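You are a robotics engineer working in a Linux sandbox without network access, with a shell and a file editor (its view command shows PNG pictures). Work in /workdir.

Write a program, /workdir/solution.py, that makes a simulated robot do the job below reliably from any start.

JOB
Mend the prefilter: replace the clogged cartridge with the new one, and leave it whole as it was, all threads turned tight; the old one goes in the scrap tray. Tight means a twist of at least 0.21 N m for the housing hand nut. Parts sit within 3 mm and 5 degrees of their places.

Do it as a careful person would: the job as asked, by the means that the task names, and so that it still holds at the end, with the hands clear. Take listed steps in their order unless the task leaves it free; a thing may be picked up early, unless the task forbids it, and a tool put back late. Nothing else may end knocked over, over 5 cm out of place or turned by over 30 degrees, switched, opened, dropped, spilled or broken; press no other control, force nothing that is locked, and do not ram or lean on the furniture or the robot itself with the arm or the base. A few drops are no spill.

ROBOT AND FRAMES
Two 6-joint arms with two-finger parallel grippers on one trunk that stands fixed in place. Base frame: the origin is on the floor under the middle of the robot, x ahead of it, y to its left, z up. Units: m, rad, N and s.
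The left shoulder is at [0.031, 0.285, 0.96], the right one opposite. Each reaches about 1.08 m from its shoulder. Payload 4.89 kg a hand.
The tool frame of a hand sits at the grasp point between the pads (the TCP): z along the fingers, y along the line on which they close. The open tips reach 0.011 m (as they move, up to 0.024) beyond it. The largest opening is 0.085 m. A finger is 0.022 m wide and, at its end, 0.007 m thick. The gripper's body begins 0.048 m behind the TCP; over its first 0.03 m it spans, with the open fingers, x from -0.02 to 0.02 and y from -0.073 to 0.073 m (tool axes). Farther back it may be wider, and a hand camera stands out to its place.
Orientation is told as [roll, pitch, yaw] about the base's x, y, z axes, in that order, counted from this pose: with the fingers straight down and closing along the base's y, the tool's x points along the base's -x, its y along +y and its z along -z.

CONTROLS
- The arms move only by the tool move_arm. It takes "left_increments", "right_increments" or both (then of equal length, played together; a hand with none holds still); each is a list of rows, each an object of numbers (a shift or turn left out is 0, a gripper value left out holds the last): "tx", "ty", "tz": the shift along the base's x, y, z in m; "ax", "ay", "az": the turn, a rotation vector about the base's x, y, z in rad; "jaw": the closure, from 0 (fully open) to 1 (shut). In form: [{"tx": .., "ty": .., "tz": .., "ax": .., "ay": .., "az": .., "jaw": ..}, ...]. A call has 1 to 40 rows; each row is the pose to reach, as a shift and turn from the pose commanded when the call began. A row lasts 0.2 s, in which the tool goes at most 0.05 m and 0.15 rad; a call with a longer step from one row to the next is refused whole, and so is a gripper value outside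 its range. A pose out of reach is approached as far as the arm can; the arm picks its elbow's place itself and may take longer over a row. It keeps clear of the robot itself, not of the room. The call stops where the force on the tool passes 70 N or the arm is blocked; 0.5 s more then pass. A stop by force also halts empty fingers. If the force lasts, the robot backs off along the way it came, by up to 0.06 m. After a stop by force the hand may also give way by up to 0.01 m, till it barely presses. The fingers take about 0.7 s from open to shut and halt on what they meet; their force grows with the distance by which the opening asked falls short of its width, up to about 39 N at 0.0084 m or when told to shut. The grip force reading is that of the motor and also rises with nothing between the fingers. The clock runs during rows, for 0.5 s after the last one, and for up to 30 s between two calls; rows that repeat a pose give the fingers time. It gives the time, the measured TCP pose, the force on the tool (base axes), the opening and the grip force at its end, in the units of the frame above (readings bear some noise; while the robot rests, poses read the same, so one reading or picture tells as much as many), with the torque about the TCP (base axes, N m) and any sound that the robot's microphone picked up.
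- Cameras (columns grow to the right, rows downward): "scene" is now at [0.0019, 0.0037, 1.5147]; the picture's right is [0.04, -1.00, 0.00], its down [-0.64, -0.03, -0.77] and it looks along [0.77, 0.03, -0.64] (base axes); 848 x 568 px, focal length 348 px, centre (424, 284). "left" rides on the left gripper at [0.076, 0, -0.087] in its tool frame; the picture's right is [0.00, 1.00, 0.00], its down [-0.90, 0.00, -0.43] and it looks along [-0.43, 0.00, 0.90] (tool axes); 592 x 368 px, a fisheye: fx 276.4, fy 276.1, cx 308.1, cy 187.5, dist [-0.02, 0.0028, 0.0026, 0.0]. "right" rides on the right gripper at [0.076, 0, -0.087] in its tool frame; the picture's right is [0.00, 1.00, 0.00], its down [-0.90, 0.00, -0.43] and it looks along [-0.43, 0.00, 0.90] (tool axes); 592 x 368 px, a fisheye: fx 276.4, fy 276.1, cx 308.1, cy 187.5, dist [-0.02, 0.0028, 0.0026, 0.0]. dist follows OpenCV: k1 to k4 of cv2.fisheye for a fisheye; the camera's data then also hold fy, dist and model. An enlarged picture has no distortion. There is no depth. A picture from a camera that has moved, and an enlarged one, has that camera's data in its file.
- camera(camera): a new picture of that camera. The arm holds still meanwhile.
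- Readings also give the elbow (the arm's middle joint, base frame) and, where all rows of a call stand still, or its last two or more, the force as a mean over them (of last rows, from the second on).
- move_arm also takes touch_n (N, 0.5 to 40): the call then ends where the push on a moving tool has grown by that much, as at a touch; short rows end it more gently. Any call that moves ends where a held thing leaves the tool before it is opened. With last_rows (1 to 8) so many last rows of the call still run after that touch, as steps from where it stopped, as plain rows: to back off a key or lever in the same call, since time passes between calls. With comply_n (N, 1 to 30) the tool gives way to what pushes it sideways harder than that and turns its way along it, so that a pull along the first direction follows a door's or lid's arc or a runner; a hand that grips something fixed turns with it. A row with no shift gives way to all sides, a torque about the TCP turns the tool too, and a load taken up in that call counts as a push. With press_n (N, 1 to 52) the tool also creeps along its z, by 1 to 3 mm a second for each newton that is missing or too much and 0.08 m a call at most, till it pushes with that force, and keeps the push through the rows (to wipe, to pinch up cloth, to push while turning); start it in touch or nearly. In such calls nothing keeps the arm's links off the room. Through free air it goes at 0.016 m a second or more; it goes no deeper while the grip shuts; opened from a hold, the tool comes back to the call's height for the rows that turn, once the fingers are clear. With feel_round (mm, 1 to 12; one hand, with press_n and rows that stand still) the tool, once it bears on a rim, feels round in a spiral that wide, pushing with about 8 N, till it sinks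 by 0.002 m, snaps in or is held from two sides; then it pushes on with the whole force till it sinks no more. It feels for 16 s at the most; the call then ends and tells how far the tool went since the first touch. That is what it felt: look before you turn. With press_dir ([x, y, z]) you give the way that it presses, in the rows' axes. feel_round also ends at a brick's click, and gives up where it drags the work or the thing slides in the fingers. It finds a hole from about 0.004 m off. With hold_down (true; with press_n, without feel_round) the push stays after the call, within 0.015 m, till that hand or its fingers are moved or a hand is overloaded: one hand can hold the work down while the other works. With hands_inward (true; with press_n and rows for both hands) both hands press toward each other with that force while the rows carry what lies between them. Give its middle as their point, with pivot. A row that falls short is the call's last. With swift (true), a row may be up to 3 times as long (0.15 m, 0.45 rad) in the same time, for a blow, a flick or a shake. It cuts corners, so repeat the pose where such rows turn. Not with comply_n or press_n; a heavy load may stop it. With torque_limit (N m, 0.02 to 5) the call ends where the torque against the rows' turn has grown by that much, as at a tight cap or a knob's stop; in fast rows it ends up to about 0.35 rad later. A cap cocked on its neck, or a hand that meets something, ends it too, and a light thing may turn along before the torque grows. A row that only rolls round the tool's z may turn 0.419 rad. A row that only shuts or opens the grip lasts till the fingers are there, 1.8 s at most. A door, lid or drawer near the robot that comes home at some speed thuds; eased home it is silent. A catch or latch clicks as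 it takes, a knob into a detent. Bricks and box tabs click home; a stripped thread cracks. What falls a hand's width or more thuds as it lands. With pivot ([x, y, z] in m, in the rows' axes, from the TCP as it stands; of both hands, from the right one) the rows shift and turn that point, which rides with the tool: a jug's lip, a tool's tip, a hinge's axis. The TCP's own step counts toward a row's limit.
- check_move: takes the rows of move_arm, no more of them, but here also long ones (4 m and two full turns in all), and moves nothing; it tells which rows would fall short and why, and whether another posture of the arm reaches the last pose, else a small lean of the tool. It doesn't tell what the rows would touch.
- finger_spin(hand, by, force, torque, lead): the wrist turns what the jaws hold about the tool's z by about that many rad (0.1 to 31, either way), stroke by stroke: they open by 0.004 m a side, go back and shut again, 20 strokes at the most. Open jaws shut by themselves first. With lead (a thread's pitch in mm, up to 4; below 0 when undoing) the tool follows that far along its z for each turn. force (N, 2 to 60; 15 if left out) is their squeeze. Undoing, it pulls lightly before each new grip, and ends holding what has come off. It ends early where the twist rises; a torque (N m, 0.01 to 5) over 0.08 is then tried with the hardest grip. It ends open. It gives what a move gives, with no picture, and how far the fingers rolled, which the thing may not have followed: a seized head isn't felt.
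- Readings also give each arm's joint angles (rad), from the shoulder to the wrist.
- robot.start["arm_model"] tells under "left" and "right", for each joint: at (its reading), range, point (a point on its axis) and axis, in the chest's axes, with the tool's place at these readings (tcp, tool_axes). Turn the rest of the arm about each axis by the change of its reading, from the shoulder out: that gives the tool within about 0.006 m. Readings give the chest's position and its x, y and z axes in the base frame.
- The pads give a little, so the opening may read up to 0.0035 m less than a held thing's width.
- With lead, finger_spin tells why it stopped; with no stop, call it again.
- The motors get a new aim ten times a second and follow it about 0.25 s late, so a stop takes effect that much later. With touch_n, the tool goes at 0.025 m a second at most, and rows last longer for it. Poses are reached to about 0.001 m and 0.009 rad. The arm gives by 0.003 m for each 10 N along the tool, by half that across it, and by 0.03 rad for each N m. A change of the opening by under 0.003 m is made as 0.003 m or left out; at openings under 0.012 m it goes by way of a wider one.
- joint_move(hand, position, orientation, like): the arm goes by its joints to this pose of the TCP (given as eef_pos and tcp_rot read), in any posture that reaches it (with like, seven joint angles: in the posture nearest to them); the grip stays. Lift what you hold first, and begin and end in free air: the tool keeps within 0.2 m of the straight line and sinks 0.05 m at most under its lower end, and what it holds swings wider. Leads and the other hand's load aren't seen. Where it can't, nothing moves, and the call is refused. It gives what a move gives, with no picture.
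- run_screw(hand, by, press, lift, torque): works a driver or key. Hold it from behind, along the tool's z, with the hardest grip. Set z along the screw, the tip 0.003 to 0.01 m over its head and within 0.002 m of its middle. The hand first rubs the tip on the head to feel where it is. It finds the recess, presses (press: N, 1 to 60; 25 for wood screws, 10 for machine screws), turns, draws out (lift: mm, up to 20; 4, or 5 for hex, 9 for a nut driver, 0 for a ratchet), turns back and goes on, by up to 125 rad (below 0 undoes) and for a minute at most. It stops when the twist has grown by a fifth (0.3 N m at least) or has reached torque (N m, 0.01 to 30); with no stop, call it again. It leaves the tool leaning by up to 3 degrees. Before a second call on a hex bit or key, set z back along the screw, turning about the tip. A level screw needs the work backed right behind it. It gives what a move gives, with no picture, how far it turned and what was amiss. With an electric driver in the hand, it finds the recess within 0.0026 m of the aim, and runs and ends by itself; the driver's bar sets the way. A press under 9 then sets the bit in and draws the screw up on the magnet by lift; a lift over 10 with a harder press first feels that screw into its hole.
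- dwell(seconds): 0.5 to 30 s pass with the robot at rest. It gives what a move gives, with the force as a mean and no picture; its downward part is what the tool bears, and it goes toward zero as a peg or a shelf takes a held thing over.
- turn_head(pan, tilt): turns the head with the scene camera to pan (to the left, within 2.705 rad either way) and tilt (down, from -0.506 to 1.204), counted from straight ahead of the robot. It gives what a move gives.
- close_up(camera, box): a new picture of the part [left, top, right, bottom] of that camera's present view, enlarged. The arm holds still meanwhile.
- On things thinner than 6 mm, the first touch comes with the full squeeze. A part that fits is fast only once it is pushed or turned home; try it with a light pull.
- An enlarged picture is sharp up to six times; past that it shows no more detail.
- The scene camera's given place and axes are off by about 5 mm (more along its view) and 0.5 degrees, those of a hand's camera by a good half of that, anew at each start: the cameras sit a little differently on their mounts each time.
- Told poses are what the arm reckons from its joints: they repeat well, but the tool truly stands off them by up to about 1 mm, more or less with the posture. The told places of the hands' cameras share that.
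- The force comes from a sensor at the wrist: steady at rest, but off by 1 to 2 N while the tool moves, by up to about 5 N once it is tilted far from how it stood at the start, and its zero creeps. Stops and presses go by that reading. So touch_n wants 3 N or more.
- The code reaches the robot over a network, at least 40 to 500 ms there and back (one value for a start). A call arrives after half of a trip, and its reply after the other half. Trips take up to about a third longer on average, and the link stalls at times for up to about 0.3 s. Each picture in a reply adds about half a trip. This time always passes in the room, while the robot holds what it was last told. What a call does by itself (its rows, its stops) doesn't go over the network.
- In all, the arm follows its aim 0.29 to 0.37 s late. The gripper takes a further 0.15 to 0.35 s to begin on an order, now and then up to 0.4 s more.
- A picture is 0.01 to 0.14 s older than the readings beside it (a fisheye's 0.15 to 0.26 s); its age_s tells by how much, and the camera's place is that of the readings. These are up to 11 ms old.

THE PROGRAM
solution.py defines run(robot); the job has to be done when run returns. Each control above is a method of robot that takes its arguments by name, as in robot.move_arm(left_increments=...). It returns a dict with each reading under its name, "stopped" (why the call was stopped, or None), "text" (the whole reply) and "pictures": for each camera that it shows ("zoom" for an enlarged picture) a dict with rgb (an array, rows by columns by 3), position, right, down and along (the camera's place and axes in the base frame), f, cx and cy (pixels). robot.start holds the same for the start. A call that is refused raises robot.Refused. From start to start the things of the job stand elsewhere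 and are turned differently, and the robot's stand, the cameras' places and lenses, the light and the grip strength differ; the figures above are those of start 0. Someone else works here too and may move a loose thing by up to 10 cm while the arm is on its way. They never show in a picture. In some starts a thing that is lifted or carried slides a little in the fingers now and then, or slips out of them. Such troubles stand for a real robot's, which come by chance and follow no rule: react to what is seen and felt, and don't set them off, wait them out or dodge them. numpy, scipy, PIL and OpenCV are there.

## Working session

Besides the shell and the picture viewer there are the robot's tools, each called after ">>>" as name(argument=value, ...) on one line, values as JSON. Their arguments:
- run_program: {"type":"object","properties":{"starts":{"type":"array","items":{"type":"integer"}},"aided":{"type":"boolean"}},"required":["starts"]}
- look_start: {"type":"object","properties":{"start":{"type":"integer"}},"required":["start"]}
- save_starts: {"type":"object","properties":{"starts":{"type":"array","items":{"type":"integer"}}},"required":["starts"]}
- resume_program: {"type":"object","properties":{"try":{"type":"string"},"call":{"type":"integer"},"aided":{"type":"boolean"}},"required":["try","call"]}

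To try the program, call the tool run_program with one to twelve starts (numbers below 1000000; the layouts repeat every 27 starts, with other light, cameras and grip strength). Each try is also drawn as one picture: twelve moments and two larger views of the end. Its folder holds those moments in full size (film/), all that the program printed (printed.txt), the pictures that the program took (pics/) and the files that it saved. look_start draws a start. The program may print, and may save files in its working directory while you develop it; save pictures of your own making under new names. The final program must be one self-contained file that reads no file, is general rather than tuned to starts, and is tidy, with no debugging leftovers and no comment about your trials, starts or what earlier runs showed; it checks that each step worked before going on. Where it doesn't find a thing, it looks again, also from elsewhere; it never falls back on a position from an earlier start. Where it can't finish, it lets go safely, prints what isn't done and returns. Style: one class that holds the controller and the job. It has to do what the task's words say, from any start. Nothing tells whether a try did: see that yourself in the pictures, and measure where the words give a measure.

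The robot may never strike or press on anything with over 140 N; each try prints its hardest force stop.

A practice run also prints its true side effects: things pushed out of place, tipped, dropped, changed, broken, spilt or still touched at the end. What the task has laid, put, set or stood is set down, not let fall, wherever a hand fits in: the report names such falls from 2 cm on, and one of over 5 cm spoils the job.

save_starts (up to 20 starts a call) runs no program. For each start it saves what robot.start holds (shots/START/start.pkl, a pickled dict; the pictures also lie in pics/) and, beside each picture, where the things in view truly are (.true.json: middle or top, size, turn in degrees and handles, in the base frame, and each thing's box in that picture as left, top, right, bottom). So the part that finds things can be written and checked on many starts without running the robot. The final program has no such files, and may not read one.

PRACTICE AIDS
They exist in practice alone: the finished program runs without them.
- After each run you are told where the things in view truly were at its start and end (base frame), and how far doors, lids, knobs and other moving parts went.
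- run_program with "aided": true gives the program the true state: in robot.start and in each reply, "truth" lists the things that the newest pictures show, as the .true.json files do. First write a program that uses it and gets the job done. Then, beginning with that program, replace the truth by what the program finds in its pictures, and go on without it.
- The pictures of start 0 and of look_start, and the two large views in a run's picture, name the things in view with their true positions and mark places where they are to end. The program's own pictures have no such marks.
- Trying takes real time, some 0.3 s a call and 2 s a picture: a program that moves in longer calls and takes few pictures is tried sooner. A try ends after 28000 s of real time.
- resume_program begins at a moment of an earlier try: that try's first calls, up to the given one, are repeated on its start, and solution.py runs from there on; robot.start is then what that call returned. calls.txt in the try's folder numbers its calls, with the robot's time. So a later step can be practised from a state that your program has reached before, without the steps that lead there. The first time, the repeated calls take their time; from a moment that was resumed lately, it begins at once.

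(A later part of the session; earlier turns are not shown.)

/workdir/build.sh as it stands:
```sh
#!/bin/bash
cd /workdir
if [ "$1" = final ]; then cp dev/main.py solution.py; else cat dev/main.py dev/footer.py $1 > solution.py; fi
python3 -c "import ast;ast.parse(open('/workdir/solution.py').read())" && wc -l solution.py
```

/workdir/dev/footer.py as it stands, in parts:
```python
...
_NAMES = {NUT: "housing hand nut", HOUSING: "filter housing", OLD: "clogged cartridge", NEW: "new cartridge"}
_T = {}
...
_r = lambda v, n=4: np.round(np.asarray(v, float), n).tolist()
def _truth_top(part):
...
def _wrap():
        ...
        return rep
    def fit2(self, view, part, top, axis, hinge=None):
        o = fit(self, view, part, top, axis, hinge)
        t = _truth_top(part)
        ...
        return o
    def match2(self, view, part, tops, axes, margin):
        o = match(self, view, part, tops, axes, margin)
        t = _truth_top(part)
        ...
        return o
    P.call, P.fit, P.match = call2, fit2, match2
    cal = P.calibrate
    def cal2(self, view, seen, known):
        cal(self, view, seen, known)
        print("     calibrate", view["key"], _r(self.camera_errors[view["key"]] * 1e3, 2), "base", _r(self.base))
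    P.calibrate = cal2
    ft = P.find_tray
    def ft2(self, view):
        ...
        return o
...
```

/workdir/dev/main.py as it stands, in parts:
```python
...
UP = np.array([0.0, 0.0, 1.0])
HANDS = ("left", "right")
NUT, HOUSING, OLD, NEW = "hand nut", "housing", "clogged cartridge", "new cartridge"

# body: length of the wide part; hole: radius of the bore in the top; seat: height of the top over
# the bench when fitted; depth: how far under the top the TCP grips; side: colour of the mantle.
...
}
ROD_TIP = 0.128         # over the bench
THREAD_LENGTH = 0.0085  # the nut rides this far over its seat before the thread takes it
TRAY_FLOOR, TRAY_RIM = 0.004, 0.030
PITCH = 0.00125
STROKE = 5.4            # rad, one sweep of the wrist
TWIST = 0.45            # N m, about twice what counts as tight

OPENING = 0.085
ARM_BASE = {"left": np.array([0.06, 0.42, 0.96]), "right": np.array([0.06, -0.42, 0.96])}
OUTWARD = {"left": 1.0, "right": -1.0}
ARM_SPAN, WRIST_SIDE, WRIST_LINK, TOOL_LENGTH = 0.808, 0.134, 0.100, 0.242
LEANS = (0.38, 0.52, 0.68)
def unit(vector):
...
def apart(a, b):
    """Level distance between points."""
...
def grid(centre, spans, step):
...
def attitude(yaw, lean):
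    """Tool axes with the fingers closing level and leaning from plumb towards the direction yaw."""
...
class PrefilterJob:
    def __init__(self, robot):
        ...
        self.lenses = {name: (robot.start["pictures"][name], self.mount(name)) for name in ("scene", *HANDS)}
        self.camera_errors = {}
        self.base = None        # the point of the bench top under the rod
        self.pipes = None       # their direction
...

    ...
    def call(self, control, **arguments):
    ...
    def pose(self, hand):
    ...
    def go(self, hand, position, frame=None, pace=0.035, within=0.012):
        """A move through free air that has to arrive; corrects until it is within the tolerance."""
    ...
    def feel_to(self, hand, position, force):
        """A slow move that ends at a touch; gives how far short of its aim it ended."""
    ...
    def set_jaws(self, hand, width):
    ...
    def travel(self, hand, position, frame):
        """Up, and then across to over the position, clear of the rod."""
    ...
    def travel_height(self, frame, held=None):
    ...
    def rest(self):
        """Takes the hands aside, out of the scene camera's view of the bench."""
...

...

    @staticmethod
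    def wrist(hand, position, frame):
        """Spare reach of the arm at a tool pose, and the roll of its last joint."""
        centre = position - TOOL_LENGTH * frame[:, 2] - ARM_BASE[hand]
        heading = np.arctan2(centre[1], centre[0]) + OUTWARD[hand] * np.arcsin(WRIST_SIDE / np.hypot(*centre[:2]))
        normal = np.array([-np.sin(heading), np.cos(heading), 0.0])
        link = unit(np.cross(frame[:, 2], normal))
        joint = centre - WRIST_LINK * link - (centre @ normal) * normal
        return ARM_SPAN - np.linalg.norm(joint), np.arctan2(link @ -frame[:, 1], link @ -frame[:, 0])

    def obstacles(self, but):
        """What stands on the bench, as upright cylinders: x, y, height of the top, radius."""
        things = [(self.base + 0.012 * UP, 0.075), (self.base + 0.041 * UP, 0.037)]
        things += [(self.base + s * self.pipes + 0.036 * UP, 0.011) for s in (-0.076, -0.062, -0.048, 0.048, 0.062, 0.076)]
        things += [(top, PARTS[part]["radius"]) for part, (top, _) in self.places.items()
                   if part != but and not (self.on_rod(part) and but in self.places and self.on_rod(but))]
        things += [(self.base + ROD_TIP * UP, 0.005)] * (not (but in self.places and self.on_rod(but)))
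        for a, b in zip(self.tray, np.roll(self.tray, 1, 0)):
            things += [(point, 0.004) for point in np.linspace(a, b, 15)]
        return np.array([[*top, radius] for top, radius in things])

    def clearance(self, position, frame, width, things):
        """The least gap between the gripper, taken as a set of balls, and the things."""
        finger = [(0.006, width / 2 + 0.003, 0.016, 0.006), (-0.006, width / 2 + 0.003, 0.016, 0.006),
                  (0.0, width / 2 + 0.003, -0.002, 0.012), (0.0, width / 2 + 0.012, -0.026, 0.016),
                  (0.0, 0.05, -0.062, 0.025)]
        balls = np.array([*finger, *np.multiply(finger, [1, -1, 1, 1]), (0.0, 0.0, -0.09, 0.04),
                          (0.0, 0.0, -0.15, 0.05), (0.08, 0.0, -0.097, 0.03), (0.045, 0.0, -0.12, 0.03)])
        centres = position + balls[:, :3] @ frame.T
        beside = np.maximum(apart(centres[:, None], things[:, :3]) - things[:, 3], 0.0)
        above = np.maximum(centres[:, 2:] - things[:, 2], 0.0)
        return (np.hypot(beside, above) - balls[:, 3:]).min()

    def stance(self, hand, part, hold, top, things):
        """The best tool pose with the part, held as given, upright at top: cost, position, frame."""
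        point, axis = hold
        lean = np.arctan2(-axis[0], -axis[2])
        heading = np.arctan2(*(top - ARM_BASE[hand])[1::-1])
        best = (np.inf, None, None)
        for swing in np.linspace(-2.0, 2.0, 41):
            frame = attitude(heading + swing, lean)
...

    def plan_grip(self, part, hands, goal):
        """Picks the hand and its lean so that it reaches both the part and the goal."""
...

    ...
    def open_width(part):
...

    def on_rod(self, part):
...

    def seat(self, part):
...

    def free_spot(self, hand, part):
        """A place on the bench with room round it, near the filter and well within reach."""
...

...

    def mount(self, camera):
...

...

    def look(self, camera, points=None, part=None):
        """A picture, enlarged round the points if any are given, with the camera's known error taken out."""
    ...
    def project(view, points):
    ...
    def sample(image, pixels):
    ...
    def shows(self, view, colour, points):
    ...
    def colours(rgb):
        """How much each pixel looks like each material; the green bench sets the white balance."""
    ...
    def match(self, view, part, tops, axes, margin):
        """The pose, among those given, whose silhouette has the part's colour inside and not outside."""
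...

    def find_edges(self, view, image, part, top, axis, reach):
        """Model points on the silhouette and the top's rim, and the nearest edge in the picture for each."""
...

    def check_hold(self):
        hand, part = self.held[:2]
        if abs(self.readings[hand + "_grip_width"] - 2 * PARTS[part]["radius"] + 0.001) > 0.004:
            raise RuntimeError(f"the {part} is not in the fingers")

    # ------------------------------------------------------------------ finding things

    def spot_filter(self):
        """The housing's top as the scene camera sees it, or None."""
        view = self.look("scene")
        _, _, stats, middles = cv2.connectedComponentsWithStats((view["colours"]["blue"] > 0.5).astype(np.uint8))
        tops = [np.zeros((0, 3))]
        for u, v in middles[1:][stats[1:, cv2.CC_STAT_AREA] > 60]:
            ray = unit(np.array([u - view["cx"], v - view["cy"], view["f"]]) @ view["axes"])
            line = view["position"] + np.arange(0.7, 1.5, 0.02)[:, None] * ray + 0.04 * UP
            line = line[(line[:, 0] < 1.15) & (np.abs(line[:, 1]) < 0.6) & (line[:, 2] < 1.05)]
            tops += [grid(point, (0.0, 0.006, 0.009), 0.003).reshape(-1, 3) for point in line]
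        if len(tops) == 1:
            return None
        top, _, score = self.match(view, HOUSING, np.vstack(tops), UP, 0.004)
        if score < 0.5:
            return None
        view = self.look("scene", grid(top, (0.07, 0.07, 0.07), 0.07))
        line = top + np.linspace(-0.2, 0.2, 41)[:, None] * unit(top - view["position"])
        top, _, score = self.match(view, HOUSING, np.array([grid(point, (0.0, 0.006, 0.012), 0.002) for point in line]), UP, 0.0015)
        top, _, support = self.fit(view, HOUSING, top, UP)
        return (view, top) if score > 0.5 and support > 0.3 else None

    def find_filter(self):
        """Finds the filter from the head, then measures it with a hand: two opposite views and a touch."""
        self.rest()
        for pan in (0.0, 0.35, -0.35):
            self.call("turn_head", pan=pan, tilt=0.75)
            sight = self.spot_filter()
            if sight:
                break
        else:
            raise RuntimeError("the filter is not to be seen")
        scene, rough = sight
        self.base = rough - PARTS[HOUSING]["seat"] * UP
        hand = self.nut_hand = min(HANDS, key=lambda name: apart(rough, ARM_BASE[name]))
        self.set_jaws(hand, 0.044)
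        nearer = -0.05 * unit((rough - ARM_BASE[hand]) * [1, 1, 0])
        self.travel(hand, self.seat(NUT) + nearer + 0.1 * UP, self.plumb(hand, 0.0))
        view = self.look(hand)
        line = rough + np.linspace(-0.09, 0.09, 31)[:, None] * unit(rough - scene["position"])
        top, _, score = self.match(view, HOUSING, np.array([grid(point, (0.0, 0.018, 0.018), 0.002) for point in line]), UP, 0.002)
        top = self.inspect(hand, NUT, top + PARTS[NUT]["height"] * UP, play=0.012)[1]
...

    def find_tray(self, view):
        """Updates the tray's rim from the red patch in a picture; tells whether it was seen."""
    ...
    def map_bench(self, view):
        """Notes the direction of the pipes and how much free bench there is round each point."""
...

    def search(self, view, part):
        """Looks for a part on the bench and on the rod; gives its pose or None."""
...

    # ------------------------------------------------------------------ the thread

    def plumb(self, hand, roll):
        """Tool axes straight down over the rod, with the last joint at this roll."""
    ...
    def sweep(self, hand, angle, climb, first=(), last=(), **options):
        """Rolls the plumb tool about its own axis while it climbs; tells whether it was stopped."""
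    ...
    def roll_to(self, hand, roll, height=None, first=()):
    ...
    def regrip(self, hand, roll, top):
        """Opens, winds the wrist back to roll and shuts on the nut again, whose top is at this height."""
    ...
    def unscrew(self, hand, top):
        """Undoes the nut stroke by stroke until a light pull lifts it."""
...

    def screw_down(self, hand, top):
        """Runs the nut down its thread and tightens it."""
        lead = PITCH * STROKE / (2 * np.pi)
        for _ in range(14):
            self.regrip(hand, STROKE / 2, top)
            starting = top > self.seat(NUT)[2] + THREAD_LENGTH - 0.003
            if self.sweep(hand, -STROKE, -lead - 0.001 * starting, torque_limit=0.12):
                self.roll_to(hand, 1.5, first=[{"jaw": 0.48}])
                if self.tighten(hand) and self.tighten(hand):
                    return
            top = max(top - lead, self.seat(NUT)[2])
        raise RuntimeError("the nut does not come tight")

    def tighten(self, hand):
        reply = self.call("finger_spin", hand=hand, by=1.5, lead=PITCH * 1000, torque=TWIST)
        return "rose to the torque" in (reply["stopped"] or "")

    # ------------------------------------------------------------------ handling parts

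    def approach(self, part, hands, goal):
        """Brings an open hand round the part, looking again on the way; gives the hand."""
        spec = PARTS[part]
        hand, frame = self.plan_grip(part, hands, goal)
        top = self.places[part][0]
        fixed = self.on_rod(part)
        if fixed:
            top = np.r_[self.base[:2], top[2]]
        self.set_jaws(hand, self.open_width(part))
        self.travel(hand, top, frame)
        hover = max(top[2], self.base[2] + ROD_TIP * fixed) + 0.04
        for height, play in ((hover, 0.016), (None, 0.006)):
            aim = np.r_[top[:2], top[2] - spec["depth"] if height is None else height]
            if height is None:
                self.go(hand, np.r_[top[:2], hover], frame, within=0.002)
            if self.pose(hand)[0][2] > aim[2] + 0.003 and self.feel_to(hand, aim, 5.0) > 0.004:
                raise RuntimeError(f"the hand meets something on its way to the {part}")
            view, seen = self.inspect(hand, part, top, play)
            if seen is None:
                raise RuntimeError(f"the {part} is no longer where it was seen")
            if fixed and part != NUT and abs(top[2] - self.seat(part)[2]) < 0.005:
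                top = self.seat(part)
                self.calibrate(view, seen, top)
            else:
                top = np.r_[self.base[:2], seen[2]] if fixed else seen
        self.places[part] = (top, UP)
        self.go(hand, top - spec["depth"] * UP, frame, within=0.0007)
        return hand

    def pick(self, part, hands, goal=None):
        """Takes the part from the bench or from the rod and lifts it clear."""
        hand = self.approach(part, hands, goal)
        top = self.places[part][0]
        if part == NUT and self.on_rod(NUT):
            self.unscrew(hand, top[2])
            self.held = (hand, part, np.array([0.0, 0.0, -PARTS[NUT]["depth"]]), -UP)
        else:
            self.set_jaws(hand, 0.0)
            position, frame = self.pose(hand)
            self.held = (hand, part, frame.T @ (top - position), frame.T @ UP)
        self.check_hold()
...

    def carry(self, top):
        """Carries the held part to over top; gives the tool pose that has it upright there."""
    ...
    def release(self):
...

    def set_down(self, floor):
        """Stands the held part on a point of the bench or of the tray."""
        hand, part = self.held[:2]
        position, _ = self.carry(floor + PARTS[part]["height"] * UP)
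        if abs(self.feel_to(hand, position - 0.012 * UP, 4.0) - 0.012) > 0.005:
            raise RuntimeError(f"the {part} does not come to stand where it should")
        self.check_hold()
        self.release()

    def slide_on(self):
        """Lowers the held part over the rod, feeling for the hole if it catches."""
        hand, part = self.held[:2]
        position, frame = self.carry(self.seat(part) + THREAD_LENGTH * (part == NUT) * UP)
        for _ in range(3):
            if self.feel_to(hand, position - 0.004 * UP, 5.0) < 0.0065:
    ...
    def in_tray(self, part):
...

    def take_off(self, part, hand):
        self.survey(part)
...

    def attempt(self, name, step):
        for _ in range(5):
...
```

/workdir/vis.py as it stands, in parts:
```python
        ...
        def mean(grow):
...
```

```bash
cd /workdir && cp dev/main.py dev/main_v1.py && python3 - <<'E'
s=open('dev/main.py').read()
def sub(a,b,new):
    """replace from marker a (inclusive) to marker b (exclusive)"""
    global s
    i=s.index(a); j=s.index(b,i)
    s=s[:i]+new+s[j:]
def rep(a,b):
    global s
    assert s.count(a)==1,(a,s.count(a))
    s=s.replace(a,b)

sub("# body: length","ROD_TIP =",'''# body: length of the wide part; seat: height of the top over the bench when fitted; depth: how far
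# under the top the TCP grips; rings, holes: radius and depth of circular edges; side: the mantle's colour.
CARTRIDGE = dict(radius=0.0216, height=0.064, body=0.064, seat=0.098, depth=0.010, holes=[(0.0046, 0.0)],
                 rings=[(0.0218, 0.0), (0.0218, 0.008), (0.0218, 0.056), (0.0218, 0.064)])
PARTS = {
    NUT: dict(radius=0.0163, height=0.019, body=0.0102, seat=0.131, depth=-0.008, holes=[(0.0043, 0.0)],
              rings=[(0.01575, 0.0), (0.0163, 0.0102)], colour="dark", side="dark"),
    HOUSING: dict(radius=0.0288, height=0.078, body=0.078, seat=0.112, depth=0.012, holes=[(0.0045, 0.0)],
                  rings=[(0.0288, 0.0), (0.0288, 0.0046), (0.0288, 0.078)], colour="blue", side="blue"),
    OLD: dict(CARTRIDGE, colour="soiled", side="brown"),
    NEW: dict(CARTRIDGE, colour="white", side="white"),
}
''')
rep("TWIST = 0.45            # N m, about twice what counts as tight","TWIST = 0.40            # N m, about twice what counts as tight\nGOOD_FIT = 0.54         # share of a part's edges that a picture has to show")
rep("        self.camera_errors = {}\n","        self.camera_errors = {name: np.zeros(3) for name in self.lenses}\n")

sub("    def plan_grip(","    @staticmethod\n    def open_width",'''    def plan_grip(self, part, hands, goal=None):
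        """The hand and the tool axes that reach both the part and the goal best, or None."""
        top = self.places[part][0]
        things = self.obstacles(part)
        options = []
        for hand in hands:
            for lean in (0.0,) if part == NUT else LEANS:
                axis = attitude(0.0, lean).T @ UP
                hold = (PARTS[part]["depth"] * axis, axis)
                cost, _, frame = self.stance(hand, part, hold, top, things)
                if frame is not None and (goal is None or self.stance(hand, part, hold, goal, things)[2] is not None):
                    options.append((cost + 2 * lean + apart(top, ARM_BASE[hand]), hand, frame))
        return min(options, key=lambda option: option[0])[1:] if options else None

''')

sub("    def look(self","    @staticmethod\n    def project",'''    def look(self, camera, points=None):
        """A picture, enlarged round the points if any are given, with the camera's known error taken out."""
        if points is None:
            view = self.call("camera", camera=camera)["pictures"][camera]
            self.lenses[camera] = (view, self.mount(camera))
        else:
            lens = self.lens(camera)
            pixels = self.project(lens, points).reshape(-1, 2)
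            size = np.array(lens["rgb"].shape[1::-1])
            low = np.clip(pixels.min(0), 0, size - 60)
            high = np.clip(pixels.max(0), low + 50, size)
            view = self.call("close_up", camera=camera, box=[int(edge) for edge in (*low, *high)])["pictures"]["zoom"]
        error = self.mount(camera)[1] @ self.camera_errors[camera]
        return dict(view, position=view["position"] - error, colours=self.colours(view["rgb"]))

    def calibrate(self, camera, seen, known):
        """Learns the camera's error from a point whose place is known."""
        self.camera_errors[camera] += self.mount(camera)[1].T @ (seen - known)

''')

sub("    def find_edges(","    def check_hold(",'''    @staticmethod
    def edges(eye, spec, tops, axes):
        """Points on the edges of a part in these poses, the edges' directions, and which of them the eye sees."""
        rise = np.sum((eye - tops) * axes, -1, keepdims=True)
        level = eye - tops - rise * axes
        distance = np.linalg.norm(level, axis=-1, keepdims=True) + 1e-9
        rows = []
        for radius, depth in spec["rings"] + spec["holes"]:
            count = 36 if radius > 0.01 else 16
            angle = (np.arange(count) + 0.5) * 2 * np.pi / count
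            facing = (rise > 0.01) if depth == 0 else (rise < -depth - 0.01) & (depth >= spec["body"])
            near = (np.cos(angle) > radius / distance) & ((radius, depth) in spec["rings"])
            rows.append(np.broadcast_arrays(angle, radius, depth, False, facing | near))
        count = int(spec["body"] / 0.004) + 1
        angle = np.arccos(np.minimum(spec["radius"] / distance, 1.0)) * np.repeat([-1, 1], count)
        depth = np.tile(np.arange(count) + 0.5, 2) * spec["body"] / count
        rows.append(np.broadcast_arrays(angle, spec["radius"], depth, True, distance > spec["radius"]))
        angle, radius, depth, wall, seen = (np.concatenate(column, -1)[..., None] for column in zip(*rows))
        axes, towards = axes[:, None], unit(level)[:, None]
        aside = np.cross(axes, towards)
        points = tops[:, None] + radius * (np.cos(angle) * towards + np.sin(angle) * aside) - depth * axes
        return points, np.where(wall, axes, np.cos(angle) * aside - np.sin(angle) * towards), seen[..., 0]

    @staticmethod
    def gradients(rgb, blur):
        """The structure tensor of a picture: xx, xy and yy at each pixel."""
        down, right = np.gradient(np.log(cv2.GaussianBlur(rgb.astype(np.float32), (0, 0), blur) + 20), axis=(0, 1))
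        return np.stack([(right * right).sum(-1), (right * down).sum(-1), (down * down).sum(-1)], -1)

    def trace(self, view, points, directions):
        """Edge points in the picture, and the edges' normals there."""
        pixels = self.project(view, points)
        return pixels, unit(self.project(view, points + 1e-4 * directions) - pixels)[..., ::-1] * [1, -1]

    def contrast(self, tensor, pixels, normals):
        """How much more the picture changes along the normals than across them."""
        xx, xy, yy = np.moveaxis(self.sample(tensor, pixels), -1, 0)
        x, y = np.moveaxis(normals, -1, 0)
        return (xx - yy) * (x * x - y * y) + 4 * xy * x * y

    def rate(self, view, spec, tops, axes):
        """For each pose, the share of the part's edges that run along edges of the picture."""
        tensor = self.gradients(view["rgb"], 2.0)
        tensor /= tensor[..., :1] + tensor[..., 2:] + 0.012 ** 2
        scores = []
        for first in range(0, len(tops), 2000):
            points, directions, seen = self.edges(view["position"], spec, tops[first:first + 2000], axes[first:first + 2000])
            scores.append((self.contrast(tensor, *self.trace(view, points, directions)) * seen).sum(-1) / seen.sum(-1))
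        return np.concatenate(scores)

    def snap(self, tensor, pixels, normals, reach):
        """The likeliest edge of the picture within reach of each pixel, and whether there is one."""
        steps = np.arange(-reach, reach + 0.1, 0.5)
        normal = normals[:, None]
        line = pixels[:, None] + steps[:, None] * normal
        sharp = np.mean([self.contrast(tensor, line + k * normal[..., ::-1] * [1, -1], normal) for k in (-2, 0, 2)], 0)
        sharp = np.sqrt(np.maximum(sharp, 0.0))
        peak = (sharp >= np.roll(sharp, 1, 1)) & (sharp > np.roll(sharp, -1, 1)) & (sharp > 0.008) & (np.abs(steps) < reach)
        merit = peak * np.sqrt(sharp) * np.exp(-0.85 * (steps / reach) ** 2)
        best = np.clip(merit.argmax(1), 1, len(steps) - 2)
        a, b, c = (sharp[np.arange(len(best)), best + k] for k in (-1, 0, 1))
        offset = steps[best] + 0.25 * (a - c) / np.minimum(a - 2 * b + c, -1e-9)
        return pixels + offset[:, None] * normals, merit.max(1) > 0

    def refine(self, view, tensor, spec, top, axis, freedom):
        """Draws a pose onto the picture's edges along the rows of freedom (shift, turn); gives it with its support."""
        def moved(q):
            return top + (q @ freedom)[:3], Rotation.from_rotvec((q @ freedom)[3:])

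        def misses(q):
            place, turn = moved(q)
            return np.sum((self.project(view, place + turn.apply(local)) - found) * normals, -1)[good]

        q = np.zeros(len(freedom))
        for reach in (5.0, 3.0, 2.5):
            place, turn = moved(q)
            points, directions, seen = (a[0] for a in self.edges(view["position"], spec, place[None], turn.apply(axis)[None]))
            local = turn.inv().apply(points - place)
            pixels, normals = self.trace(view, points, directions)
            found, good = self.snap(tensor, pixels, normals, reach)
            good &= seen
            if good.sum() < 10:
                return top, axis, 0.0
            q = least_squares(lambda q: np.r_[misses(q), 0.5 * q], q, loss="cauchy", f_scale=0.7).x
        place, turn = moved(q)
        return place, turn.apply(axis), np.exp(-0.5 * misses(q) ** 2).sum() / seen.sum()

    def fit(self, view, part, tops, axes, freedom):
        """Refines the best few of the poses given; gives the top, the axis and the quality of the best."""
        spec = PARTS[part]
        tops = tops.reshape(-1, 3)
        axes = np.broadcast_to(axes, tops.shape)
        scores = self.rate(view, spec, tops, axes)
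        tensor = self.gradients(view["rgb"], 1.0)
        fits = []
        for _ in range(5):
            best = np.argmax(scores)
            fits.append(self.refine(view, tensor, spec, tops[best], axes[best], freedom))
            scores[np.linalg.norm(tops - tops[best], axis=1) + 0.03 * np.linalg.norm(axes - axes[best], axis=1) < 0.003] = -1
        top, axis, support = max(fits, key=lambda found: found[2])
        return top, axis, (support + self.rate(view, spec, top[None], axis[None])[0]) / 2

    def close_look(self, camera, part, top, axis, margin):
        rim = (PARTS[part]["radius"] + margin) * np.vstack([np.eye(3), -np.eye(3)])
        rim -= (1 - margin / (PARTS[part]["radius"] + margin)) * np.outer(rim @ axis, axis)
        return self.look(camera, np.array([top + 1.2 * rim, top - PARTS[part]["body"] * axis + 1.2 * rim]))

    def inspect(self, camera, part, top, spans):
        """Measures an upright part that is within spans (x, y, z) of top; gives its top, or None if it is not there."""
        view = self.close_look(camera, part, top, UP, max(spans) + 0.004)
        top, _, quality = self.fit(view, part, grid(top, spans, 0.001), UP, np.eye(6)[:3] * np.c_[list(spans)])
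        return top if quality > GOOD_FIT else None

    def measure(self, camera, part, top, spans):
        top = self.inspect(camera, part, top, spans)
        if top is None:
            raise RuntimeError(f"the {camera} camera does not find the {part} where it should be")
        return top

    def inspect_hold(self):
        """Checks that the part is still in the fingers, and measures how it sits there."""
        hand, part, point, axis = self.held
        self.check_hold()
        position, frame = self.pose(hand)
        top, axis = position + frame @ point, frame @ axis
        view = self.close_look(hand, part, top, axis, 0.016)
        shifts = grid(np.zeros(3), (0.012, 0.0, 0.014), 0.001).reshape(-1, 3) @ frame.T
        turns = Rotation.from_rotvec(np.linspace(-0.32, 0.32, 17)[:, None] * frame[:, 1]).apply(axis)
        freedom = np.vstack([np.c_[frame.T * [[0.01], [0.001], [0.01]], np.zeros((3, 3))], np.r_[0, 0, 0, 0.1 * frame[:, 1]]])
        top, axis, quality = self.fit(view, part, top + np.tile(shifts, (len(turns), 1)), np.repeat(turns, len(shifts), 0), freedom)
        if quality > GOOD_FIT:
            self.held = (hand, part, frame.T @ (top - position), frame.T @ axis)

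''')
rep('''- 2 * PARTS[part]["radius"] + 0.001) > 0.004:''','''- 2 * PARTS[part]["radius"] + 0.0015) > 0.005:''')

sub("    def spot_filter(","    def find_tray(",'''    def spot_filter(self):
        """The housing's top as the scene camera sees it, or None."""
        view = self.look("scene")
        _, _, stats, middles = cv2.connectedComponentsWithStats((view["colours"]["blue"] > 0.5).astype(np.uint8))
        tops = [np.zeros((0, 3))]
        for u, v in middles[1:][stats[1:, cv2.CC_STAT_AREA] > 60]:
            ray = unit((u - view["cx"]) * view["right"] + (v - view["cy"]) * view["down"] + view["f"] * view["along"])
            line = view["position"] + np.arange(0.7, 1.5, 0.02)[:, None] * ray + 0.04 * UP
            line = line[(line[:, 0] < 1.15) & (np.abs(line[:, 1]) < 0.6) & (line[:, 2] < 1.05)]
            tops += [grid(point, (0.0, 0.006, 0.009), 0.003).reshape(-1, 3) for point in line]
        if len(tops) == 1:
            return None
        top, _, score = self.match(view, HOUSING, np.vstack(tops), UP, 0.004)
        if score < 0.5:
            return None
        view = self.close_look("scene", HOUSING, top, UP, 0.04)
        top, _, quality = self.fit(view, HOUSING, self.along_ray(view, top, 0.2, 0.012), UP, 0.03 * np.eye(6)[:3])
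        return top if quality > GOOD_FIT else None

    @staticmethod
    def along_ray(view, point, depth, width):
        """Points round the line of sight through a point."""
        line = point + np.linspace(-depth, depth, 31)[:, None] * unit(point - view["position"])
        return grid(line[:, None, None, None], (0.0, width, width), width / 9)

    def find_filter(self):
        """Finds the filter from the head, then measures it with a hand: two opposite views and a touch."""
        self.rest()
        for pan in (0.0, 0.35, -0.35):
            self.call("turn_head", pan=pan, tilt=0.75)
            rough = self.spot_filter()
            if rough is not None:
                break
        else:
            raise RuntimeError("the filter is not to be seen")
        self.base = rough - PARTS[HOUSING]["seat"] * UP
        hand = self.nut_hand = min(HANDS, key=lambda name: apart(rough, ARM_BASE[name]))
        self.set_jaws(hand, 0.044)
        nearer = -0.05 * unit((rough - ARM_BASE[hand]) * [1, 1, 0])
        self.travel(hand, self.seat(NUT) + nearer + 0.1 * UP, self.plumb(hand, 0.0))
        top = self.match(self.look(hand), HOUSING, self.along_ray(self.lens("scene"), rough, 0.09, 0.018), UP, 0.002)[0]
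        top = self.measure(hand, HOUSING, top, (0.01, 0.01, 0.014)) + PARTS[NUT]["height"] * UP
        sights = []
        for roll in (-np.pi / 2, np.pi / 2):
            self.base = top - PARTS[NUT]["seat"] * UP
            self.roll_to(hand, roll)
            self.go(hand, top + 0.038 * UP)
            sights.append(self.measure(hand, NUT, top, (0.012, 0.012, 0.008)))
        top = np.mean(sights, 0)
        self.go(hand, top + 0.02 * UP, within=0.001)
        if self.feel_to(hand, top - 0.01 * UP, 4.0) < 0.002:
            raise RuntimeError("the fingers do not feel the housing")
        lid = np.r_[top[:2], self.pose(hand)[0][2] - FINGER_TIP]
        self.go(hand, top + 0.038 * UP)
        self.base = lid - PARTS[HOUSING]["seat"] * UP
        self.calibrate(hand, sights[1], self.seat(NUT))
        self.calibrate("scene", rough, lid)
        self.places = {part: (self.seat(part), UP) for part in (OLD, HOUSING, NUT)}
        return True

    def calibrate_other_hand(self):
        """Shows the housing, whose place is known by now, to the camera of the other hand."""
        self.survey(NUT)
        plan = self.plan_grip(HOUSING, [hand for hand in HANDS if hand != self.nut_hand])
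        if plan:
            hand, frame = plan
            self.travel(hand, self.base, frame)
            self.calibrate(hand, self.measure(hand, HOUSING, self.seat(HOUSING), (0.008, 0.008, 0.008)), self.seat(HOUSING))
        return True

''')
rep("OPENING = 0.085\n","OPENING = 0.085\nFINGER_TIP = 0.0217     # beyond the TCP, with the jaws half open\n")

sub("    def search(self","    # ------------------------------------------------------------------ the thread",'''    def search(self, camera, view, part):
        """Looks for a part on the bench and on the rod, then closely at the likeliest places; gives its top or None."""
        spec = PARTS[part]
        tops = grid(self.base + spec["height"] * UP, (0.3, 0.55, 0.0), 0.003).reshape(-1, 3)
        ring = (spec["radius"] + 0.008) * np.array([[np.cos(a), np.sin(a), 0.0] for a in np.arange(12) * np.pi / 6])
        ring = tops[:, None] + ring - spec["height"] * UP
        red = self.shows(view, "red", ring).mean(1)
        tops[red > 0.3] += TRAY_FLOOR * UP
        tops = tops[(self.shows(view, "bench", ring).mean(1) + red > 0.2) & (apart(tops, self.base) > 0.05)]
        for other, (top, _) in self.places.items():
            if other != part:
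                tops = tops[apart(tops, top) > 0.03]
        tops = np.vstack([tops, self.seat(part) + np.arange(0.0, 0.042, 0.002)[:, None] * UP])
        for _ in range(3):
            top, _, score = self.match(view, part, tops, UP, 0.0025)
            if score < 0.3:
                break
            seen = self.inspect(camera, part, top, (0.003, 0.003, 0.012) if apart(top, self.base) < 0.01 else (0.024, 0.016, 0.0))
            if seen is not None and self.match(view, part, seen, UP, 0.0025)[2] > 0.25:
                return seen
            tops = tops[apart(tops, top) > 0.02]
        return None

    def overview(self):
        return self.look("scene", grid(self.base, (0.25, 0.5, 0.0), 0.25))

    def viewpoints(self):
        """Pictures of the bench from one place after another: the head first, then the hands."""
        self.rest()
        view = self.overview()
        self.map_bench(view)
        self.find_tray(view)
        yield "scene", view
        for hand in HANDS:
            for side in (0.25, 0.05):
                spot = self.base + [-0.2, side * OUTWARD[hand], 0.3]
                self.travel(hand, spot, attitude(0.0, 0.2))
                view = self.look(hand)
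                if self.tray is None:
                    self.find_tray(view)
                yield hand, view
            self.rest()

    def survey(self, part):
        """Looks over the bench with the hands aside, and finds the part."""
        for camera, view in self.viewpoints():
            for other in (NEW, NUT, HOUSING, OLD):
                if other == part or camera == "scene" and not (other in self.places and self.on_rod(other)):
                    top = self.search(camera, view, other)
                    if top is not None:
                        self.places[other] = (top, UP)
                    if other == part:
                        found = top is not None
            if found and self.tray is not None:
                return
        raise RuntimeError(f"the {part if self.tray is not None else 'scrap tray'} is not to be seen")

''')

sub("    def screw_down(","    # ------------------------------------------------------------------ handling parts",'''    def screw_down(self, hand, top):
        """Runs the nut down its thread with long sweeps, and tightens it with short, careful strokes."""
        lead = PITCH * STROKE / (2 * np.pi)
        while top > self.seat(NUT)[2] + 0.003:
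            self.regrip(hand, STROKE / 2, top)
            starting = top > self.seat(NUT)[2] + THREAD_LENGTH - 0.003
            if self.sweep(hand, -STROKE, -lead - 0.001 * starting, torque_limit=0.12):
                break
            top -= lead
        self.regrip(hand, 1.5, top)
        if not any(self.tighten(hand, 12.0) and self.tighten(hand, 1.5) for _ in range(4)):
            raise RuntimeError("the nut does not come tight")

    def tighten(self, hand, angle):
        reply = self.call("finger_spin", hand=hand, by=angle, lead=PITCH * 1000, torque=TWIST)
        return "rose to the torque" in (reply["stopped"] or "")

''')

sub("    def approach(","    def carry(",'''    def approach(self, part, hands, goal):
        """Brings an open hand round the part, looking again on the way; gives the hand."""
        plan = self.plan_grip(part, hands, goal)
        if not plan:
            raise RuntimeError(f"the {part} is out of reach")
        hand, frame = plan
        top = self.places[part][0]
        fixed = self.on_rod(part)
        hover = max(top[2], self.base[2] + ROD_TIP * fixed) + 0.04
        self.set_jaws(hand, self.open_width(part))
        self.travel(hand, top, frame)
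        self.descend(hand, np.r_[top[:2], hover])
        top = self.measure(hand, part, top, (0.008, 0.008, 0.01) if fixed else (0.016, 0.016, 0.004))
        self.go(hand, np.r_[top[:2], hover], frame, within=0.002)
        self.descend(hand, top - PARTS[part]["depth"] * UP)
        top = self.measure(hand, part, top, (0.006, 0.006, 0.002))
        if apart(top, self.base) < 0.002:
            top[:2] = self.base[:2]
        self.places[part] = (top, UP)
        self.go(hand, top - PARTS[part]["depth"] * UP, frame, within=0.0007)
        return hand

    def descend(self, hand, position):
        if self.pose(hand)[0][2] > position[2] + 0.003 and self.feel_to(hand, position, 5.0) > 0.004:
            raise RuntimeError(f"the {hand} hand meets something on its way down")

    def lift(self, hand, part):
        """Takes the part that the open hand stands round, and lifts it clear."""
        top = self.places[part][0]
        if part == NUT and self.on_rod(NUT):
            self.unscrew(hand, top[2])
            self.held = (hand, part, np.array([0.0, 0.0, -PARTS[NUT]["depth"]]), -UP)
        else:
            self.set_jaws(hand, 0.0)
            position, frame = self.pose(hand)
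            self.held = (hand, part, frame.T @ (top - position), frame.T @ UP)
        self.check_hold()
        self.rise(hand, self.travel_height(self.pose(hand)[1], self.held))
        self.check_hold()

''')

sub("    def set_down(","    def slide_on(",'''    def set_down(self, floor):
        """Stands the held part on a point of the bench or of the tray."""
        hand, part = self.held[:2]
        position, _ = self.carry(floor + PARTS[part]["height"] * UP)
        if abs(self.feel_to(hand, position - 0.012 * UP, 4.0) - 0.012) > 0.005:
            raise RuntimeError(f"the {part} does not come to stand where it should")
        self.check_hold()
        self.release()

    def park(self):
        hand, part = self.held[:2]
        self.set_down(self.free_spot(hand, part))

''')
rep('''            hand, part = self.held[:2]
            if self.readings[hand + "_grip_width"] > 0.015:
                self.set_down(self.free_spot(hand, part))
            else:
                self.held = None
''','''            if self.readings[self.held[0] + "_grip_width"] > 0.015:
                self.rise(self.held[0], self.travel_height(self.pose(self.held[0])[1], self.held))
                self.map_bench(self.overview())
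                self.park()
            self.held = None
''')

sub("    def take_off(","    def attempt(",'''    def stands_at(self, hand, part, top, tolerance):
        """Draws the hand back and looks whether the part stands upright at top."""
        self.rise(hand, max(top[2], self.base[2] + ROD_TIP * self.on_rod(part)) + 0.04)
        seen = self.inspect(hand, part, top, (0.008, 0.008, 0.008))
        return seen is not None and np.linalg.norm(seen - top) < tolerance

    def take_off(self, part, hands):
        self.survey(part)
        if not self.on_rod(part):
            return True
        hand = self.approach(part, hands, None)
        self.lift(hand, part)
        self.park()
        return self.stands_at(hand, part, self.places[part][0], 0.008)

    def scrap(self):
        self.survey(OLD)
        if not self.in_tray(OLD):
            self.lift(self.approach(OLD, HANDS, self.tray.mean(0) + 0.04 * UP), OLD)
            self.find_tray(self.overview())
            self.set_down(self.tray.mean(0) + (TRAY_FLOOR - TRAY_RIM) * UP)
            self.survey(OLD)
        return self.in_tray(OLD)

    def put_on(self, part, hands):
        self.survey(part)
        hand = self.approach(part, hands, self.seat(part))
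        over = self.places[part][0][2] - self.seat(part)[2]
        if not self.on_rod(part) or over > 0.002 + THREAD_LENGTH * (part == NUT):
            self.lift(hand, part)
            self.slide_on()
        if part == NUT:
            self.screw_down(hand, self.places[NUT][0][2])
        return self.stands_at(hand, part, self.seat(part), 0.0025)

    def run(self):
        steps = [
            ("find the filter", self.find_filter),
            ("check the second hand's camera", self.calibrate_other_hand),
            ("undo the hand nut", lambda: self.take_off(NUT, [self.nut_hand])),
            ("take the housing off", lambda: self.take_off(HOUSING, HANDS)),
            ("put the clogged cartridge in the scrap tray", self.scrap),
            ("fit the new cartridge", lambda: self.put_on(NEW, HANDS)),
            ("put the housing back", lambda: self.put_on(HOUSING, HANDS)),
            ("screw the hand nut tight", lambda: self.put_on(NUT, [self.nut_hand])),
        ]
        for index, (name, step) in enumerate(steps):
            if not self.attempt(name, step):
                print("Not done:", "; ".join(name for name, _ in steps[index:]))
                break
        self.attempt("take the hands clear", lambda: self.rest() or True)

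''')
open('dev/main.py','w').write(s)

f=open('dev/footer.py').read()
i=f.index("    def fit2("); j=f.index("    def match2(")
f=f[:i]+'''    def fit2(self, view, part, tops, axes, freedom):
        o = fit(self, view, part, tops, axes, freedom)
        t = _truth_top(part)
        print("     fit", part, _r(o[0]), "axis", _r(o[1][:2], 3), "q %.2f" % o[2], "moved", _r((o[0] - tops.reshape(-1, 3).mean(0)) * 1e3, 1), "" if t is None else "ERR %s tilt %s" % (_r((o[0] - t) * 1e3, 1), _T[_NAMES[part]].get("tilt")))
        return o
'''+f[j:]
i=f.index("    def cal2("); j=f.index("    P.calibrate = cal2")
f=f[:i]+'''    def cal2(self, camera, seen, known):
        cal(self, camera, seen, known)
        print("     calibrate", camera, _r(self.camera_errors[camera] * 1e3, 2), "base", _r(self.base))
'''+f[j:]
open('dev/footer.py','w').write(f)
E
cat dev/t_off.py; ls shots | head -40 | tr '\n' ' '
```

```text
import sys; sys.path[:0]=['/workdir/dev','/workdir']
from main import *
from col import load
import time
class Fake:
    def __init__(s,st): s.start=st
    def camera(s,camera): return dict(pictures={camera:s.start['pictures'][camera]})
    def close_up(s,camera,box):
        v=s.start['pictures'][camera]; l,t,r,b=box; k=min(848/(r-l),568/(b-t))
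        im=cv2.resize(v['rgb'][t:b,l:r],None,fx=k,fy=k,interpolation=cv2.INTER_CUBIC)
        return dict(pictures={'zoom':dict(v,rgb=im,f=v['f']*k,cx=(v['cx']-l)*k,cy=(v['cy']-t)*k)})
for i in range(27):
    s,th=load(i); j=PrefilterJob(Fake(s)); t0=time.time()
    H=np.array(th['filter housing']['centre']); H[2]=.852
    o=j.spot_filter()
    if o is None: print(i,'NO FILTER'); continue
    j.base=H-.112*UP; j.calibrate(o[0],o[1],H)
    j.places={p:(j.seat(p),UP) for p in (OLD,HOUSING,NUT)}
    v=j.overview(); j.map_bench(v); ok=j.find_tray(v); c=j.search(v,NEW)
    C=np.array(th['new cartridge']['centre']); C[2]=.804
    print(i,'H',np.round((o[1]-H)*1e3),'C',None if c is None else np.round((c[0]-C)*1e3),'tray',ok and np.round((j.tray.mean(0)-th['scrap tray inside']['top'])*1e3)[:2],np.round(j.pipes,2),end=' ')
    if not ok: print(); continue
    j.places[NEW]=(C,UP); nh=min(HANDS,key=lambda n:apart(H,ARM_BASE[n]))
    def d(p): 
        h,f=p; return h[0],round(float(np.arctan2(-f[1,0],-f[0,0])),2),round(float(np.arccos(-f[2,2])),2)
    try:
        print('nut',d(j.plan_grip(NUT,[nh],None)),np.round(j.free_spot(nh,NUT)-j.base,2)[:2],'hous',d(j.plan_grip(HOUSING,['right'],None)),'old',d(j.plan_grip(OLD,HANDS,j.tray.mean(0)+.04*UP)),'new',d(j.plan_grip(NEW,HANDS,j.seat(NEW))),round(time.time()-t0,1))
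    except RuntimeError as e: print(e)
0 1 10 11 12 13 14 15 16 17 18 19 2 20 21 22 23 24 25 26 3 4 5 6 7 8 9 
```

```bash
cd /workdir && python3 - <<'E'
s=open('dev/t_off.py').read()
s=s.replace('j.calibrate(o[0],o[1],H)','j.calibrate("scene",o,H)').replace("c=j.search(v,NEW)","c=j.search('scene',v,NEW)").replace("(o[1]-H)","(o-H)").replace("(c[0]-C)","(c-C)").replace("range(27)","range(0,27,3)").replace("j.plan_grip(HOUSING,['right'],None))","j.plan_grip(HOUSING,HANDS,None)),'cal',[j.plan_grip(HOUSING,[h]) is not None for h in HANDS]")
s=s.replace("import time","import time,main; main.GOOD_FIT=0.25")
open('dev/t_off.py','w').write(s)
E
python3 dev/t_off.py; ./build.sh
```

```text
0 H [ 18.  -6. -15.] C [ 9. -4.  0.] tray [2. 7.] [ 0.02 -1.    0.  ] nut ('r', 0.48, 0.0) [-0.08 -0.13] hous ('r', 0.48, 0.38) cal [True, True] old ('r', 0.48, 0.38) new ('r', 0.3, 0.38) 1.5
3 H [ 40.  -2. -39.] C [-13.  -4.   0.] tray [-2. 11.] [0.08 1.   0.  ] nut ('r', 0.43, 0.0) [-0.03 -0.19] hous ('r', 0.43, 0.38) cal [True, True] old ('l', -0.55, 0.38) new ('r', 0.42, 0.38) 1.4
6 H [ 50.   2. -41.] C [-13.  -4.   0.] tray [-3. 17.] [0.03 1.   0.  ] nut ('r', 0.54, 0.0) [-0.08 -0.16] hous ('r', 0.54, 0.38) cal [True, True] old ('r', 0.54, 0.38) new ('r', 0.59, 0.38) 1.7
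9 H [ 39.  -5. -27.] C [-9. -9.  0.] tray [-4.  2.] [0.04 1.   0.  ] nut ('l', -0.45, 0.0) [-0.12  0.  ] hous ('l', -0.45, 0.38) cal [True, True] old ('l', -0.45, 0.38) new ('r', 0.39, 0.38) 1.3
12 H [ 46.  -3. -31.] C [ 1. -7.  0.] tray [-7.  7.] [0.03 1.   0.  ] nut ('r', 0.45, 0.0) [-0.08 -0.15] hous ('r', 0.45, 0.38) cal [True, True] old ('r', 0.45, 0.38) new ('r', 0.21, 0.38) 1.4
15 H [  5.  -5. -12.] C [ 6. -2.  0.] tray [5. 4.] [0.04 1.   0.  ] nut ('r', 0.51, 0.0) [-0.11  0.04] hous ('r', 0.51, 0.38) cal [True, True] old ('l', -0.53, 0.38) new ('r', 0.37, 0.38) 1.4
18 H [ 42. -15. -33.] C [  1. -13.   0.] tray [-5.  8.] [ 0.04 -1.    0.  ] nut ('r', 0.43, 0.0) [-0.11 -0.12] hous ('r', 0.43, 0.38) cal [True, True] old ('r', 0.43, 0.38) new ('r', 0.19, 0.38) 1.3
21 H [ 65.   4. -64.] C [  4. -21.   0.] tray [-4. 20.] [0.12 0.99 0.  ] nut ('l', -0.45, 0.0) [-0.1  0.1] hous ('l', -0.45, 0.38) cal [True, True] old ('l', -0.45, 0.38) new ('r', 0.23, 0.38) 1.3
24 H [ 30.   0. -12.] C [-8. -3.  0.] tray [ 2. 10.] [0.03 1.   0.  ] nut ('r', 0.51, 0.0) [-0.09 -0.12] hous ('r', 0.51, 0.38) cal [True, True] old ('r', 0.51, 0.38) new ('r', 0.34, 0.38) 1.6
946 solution.py
```

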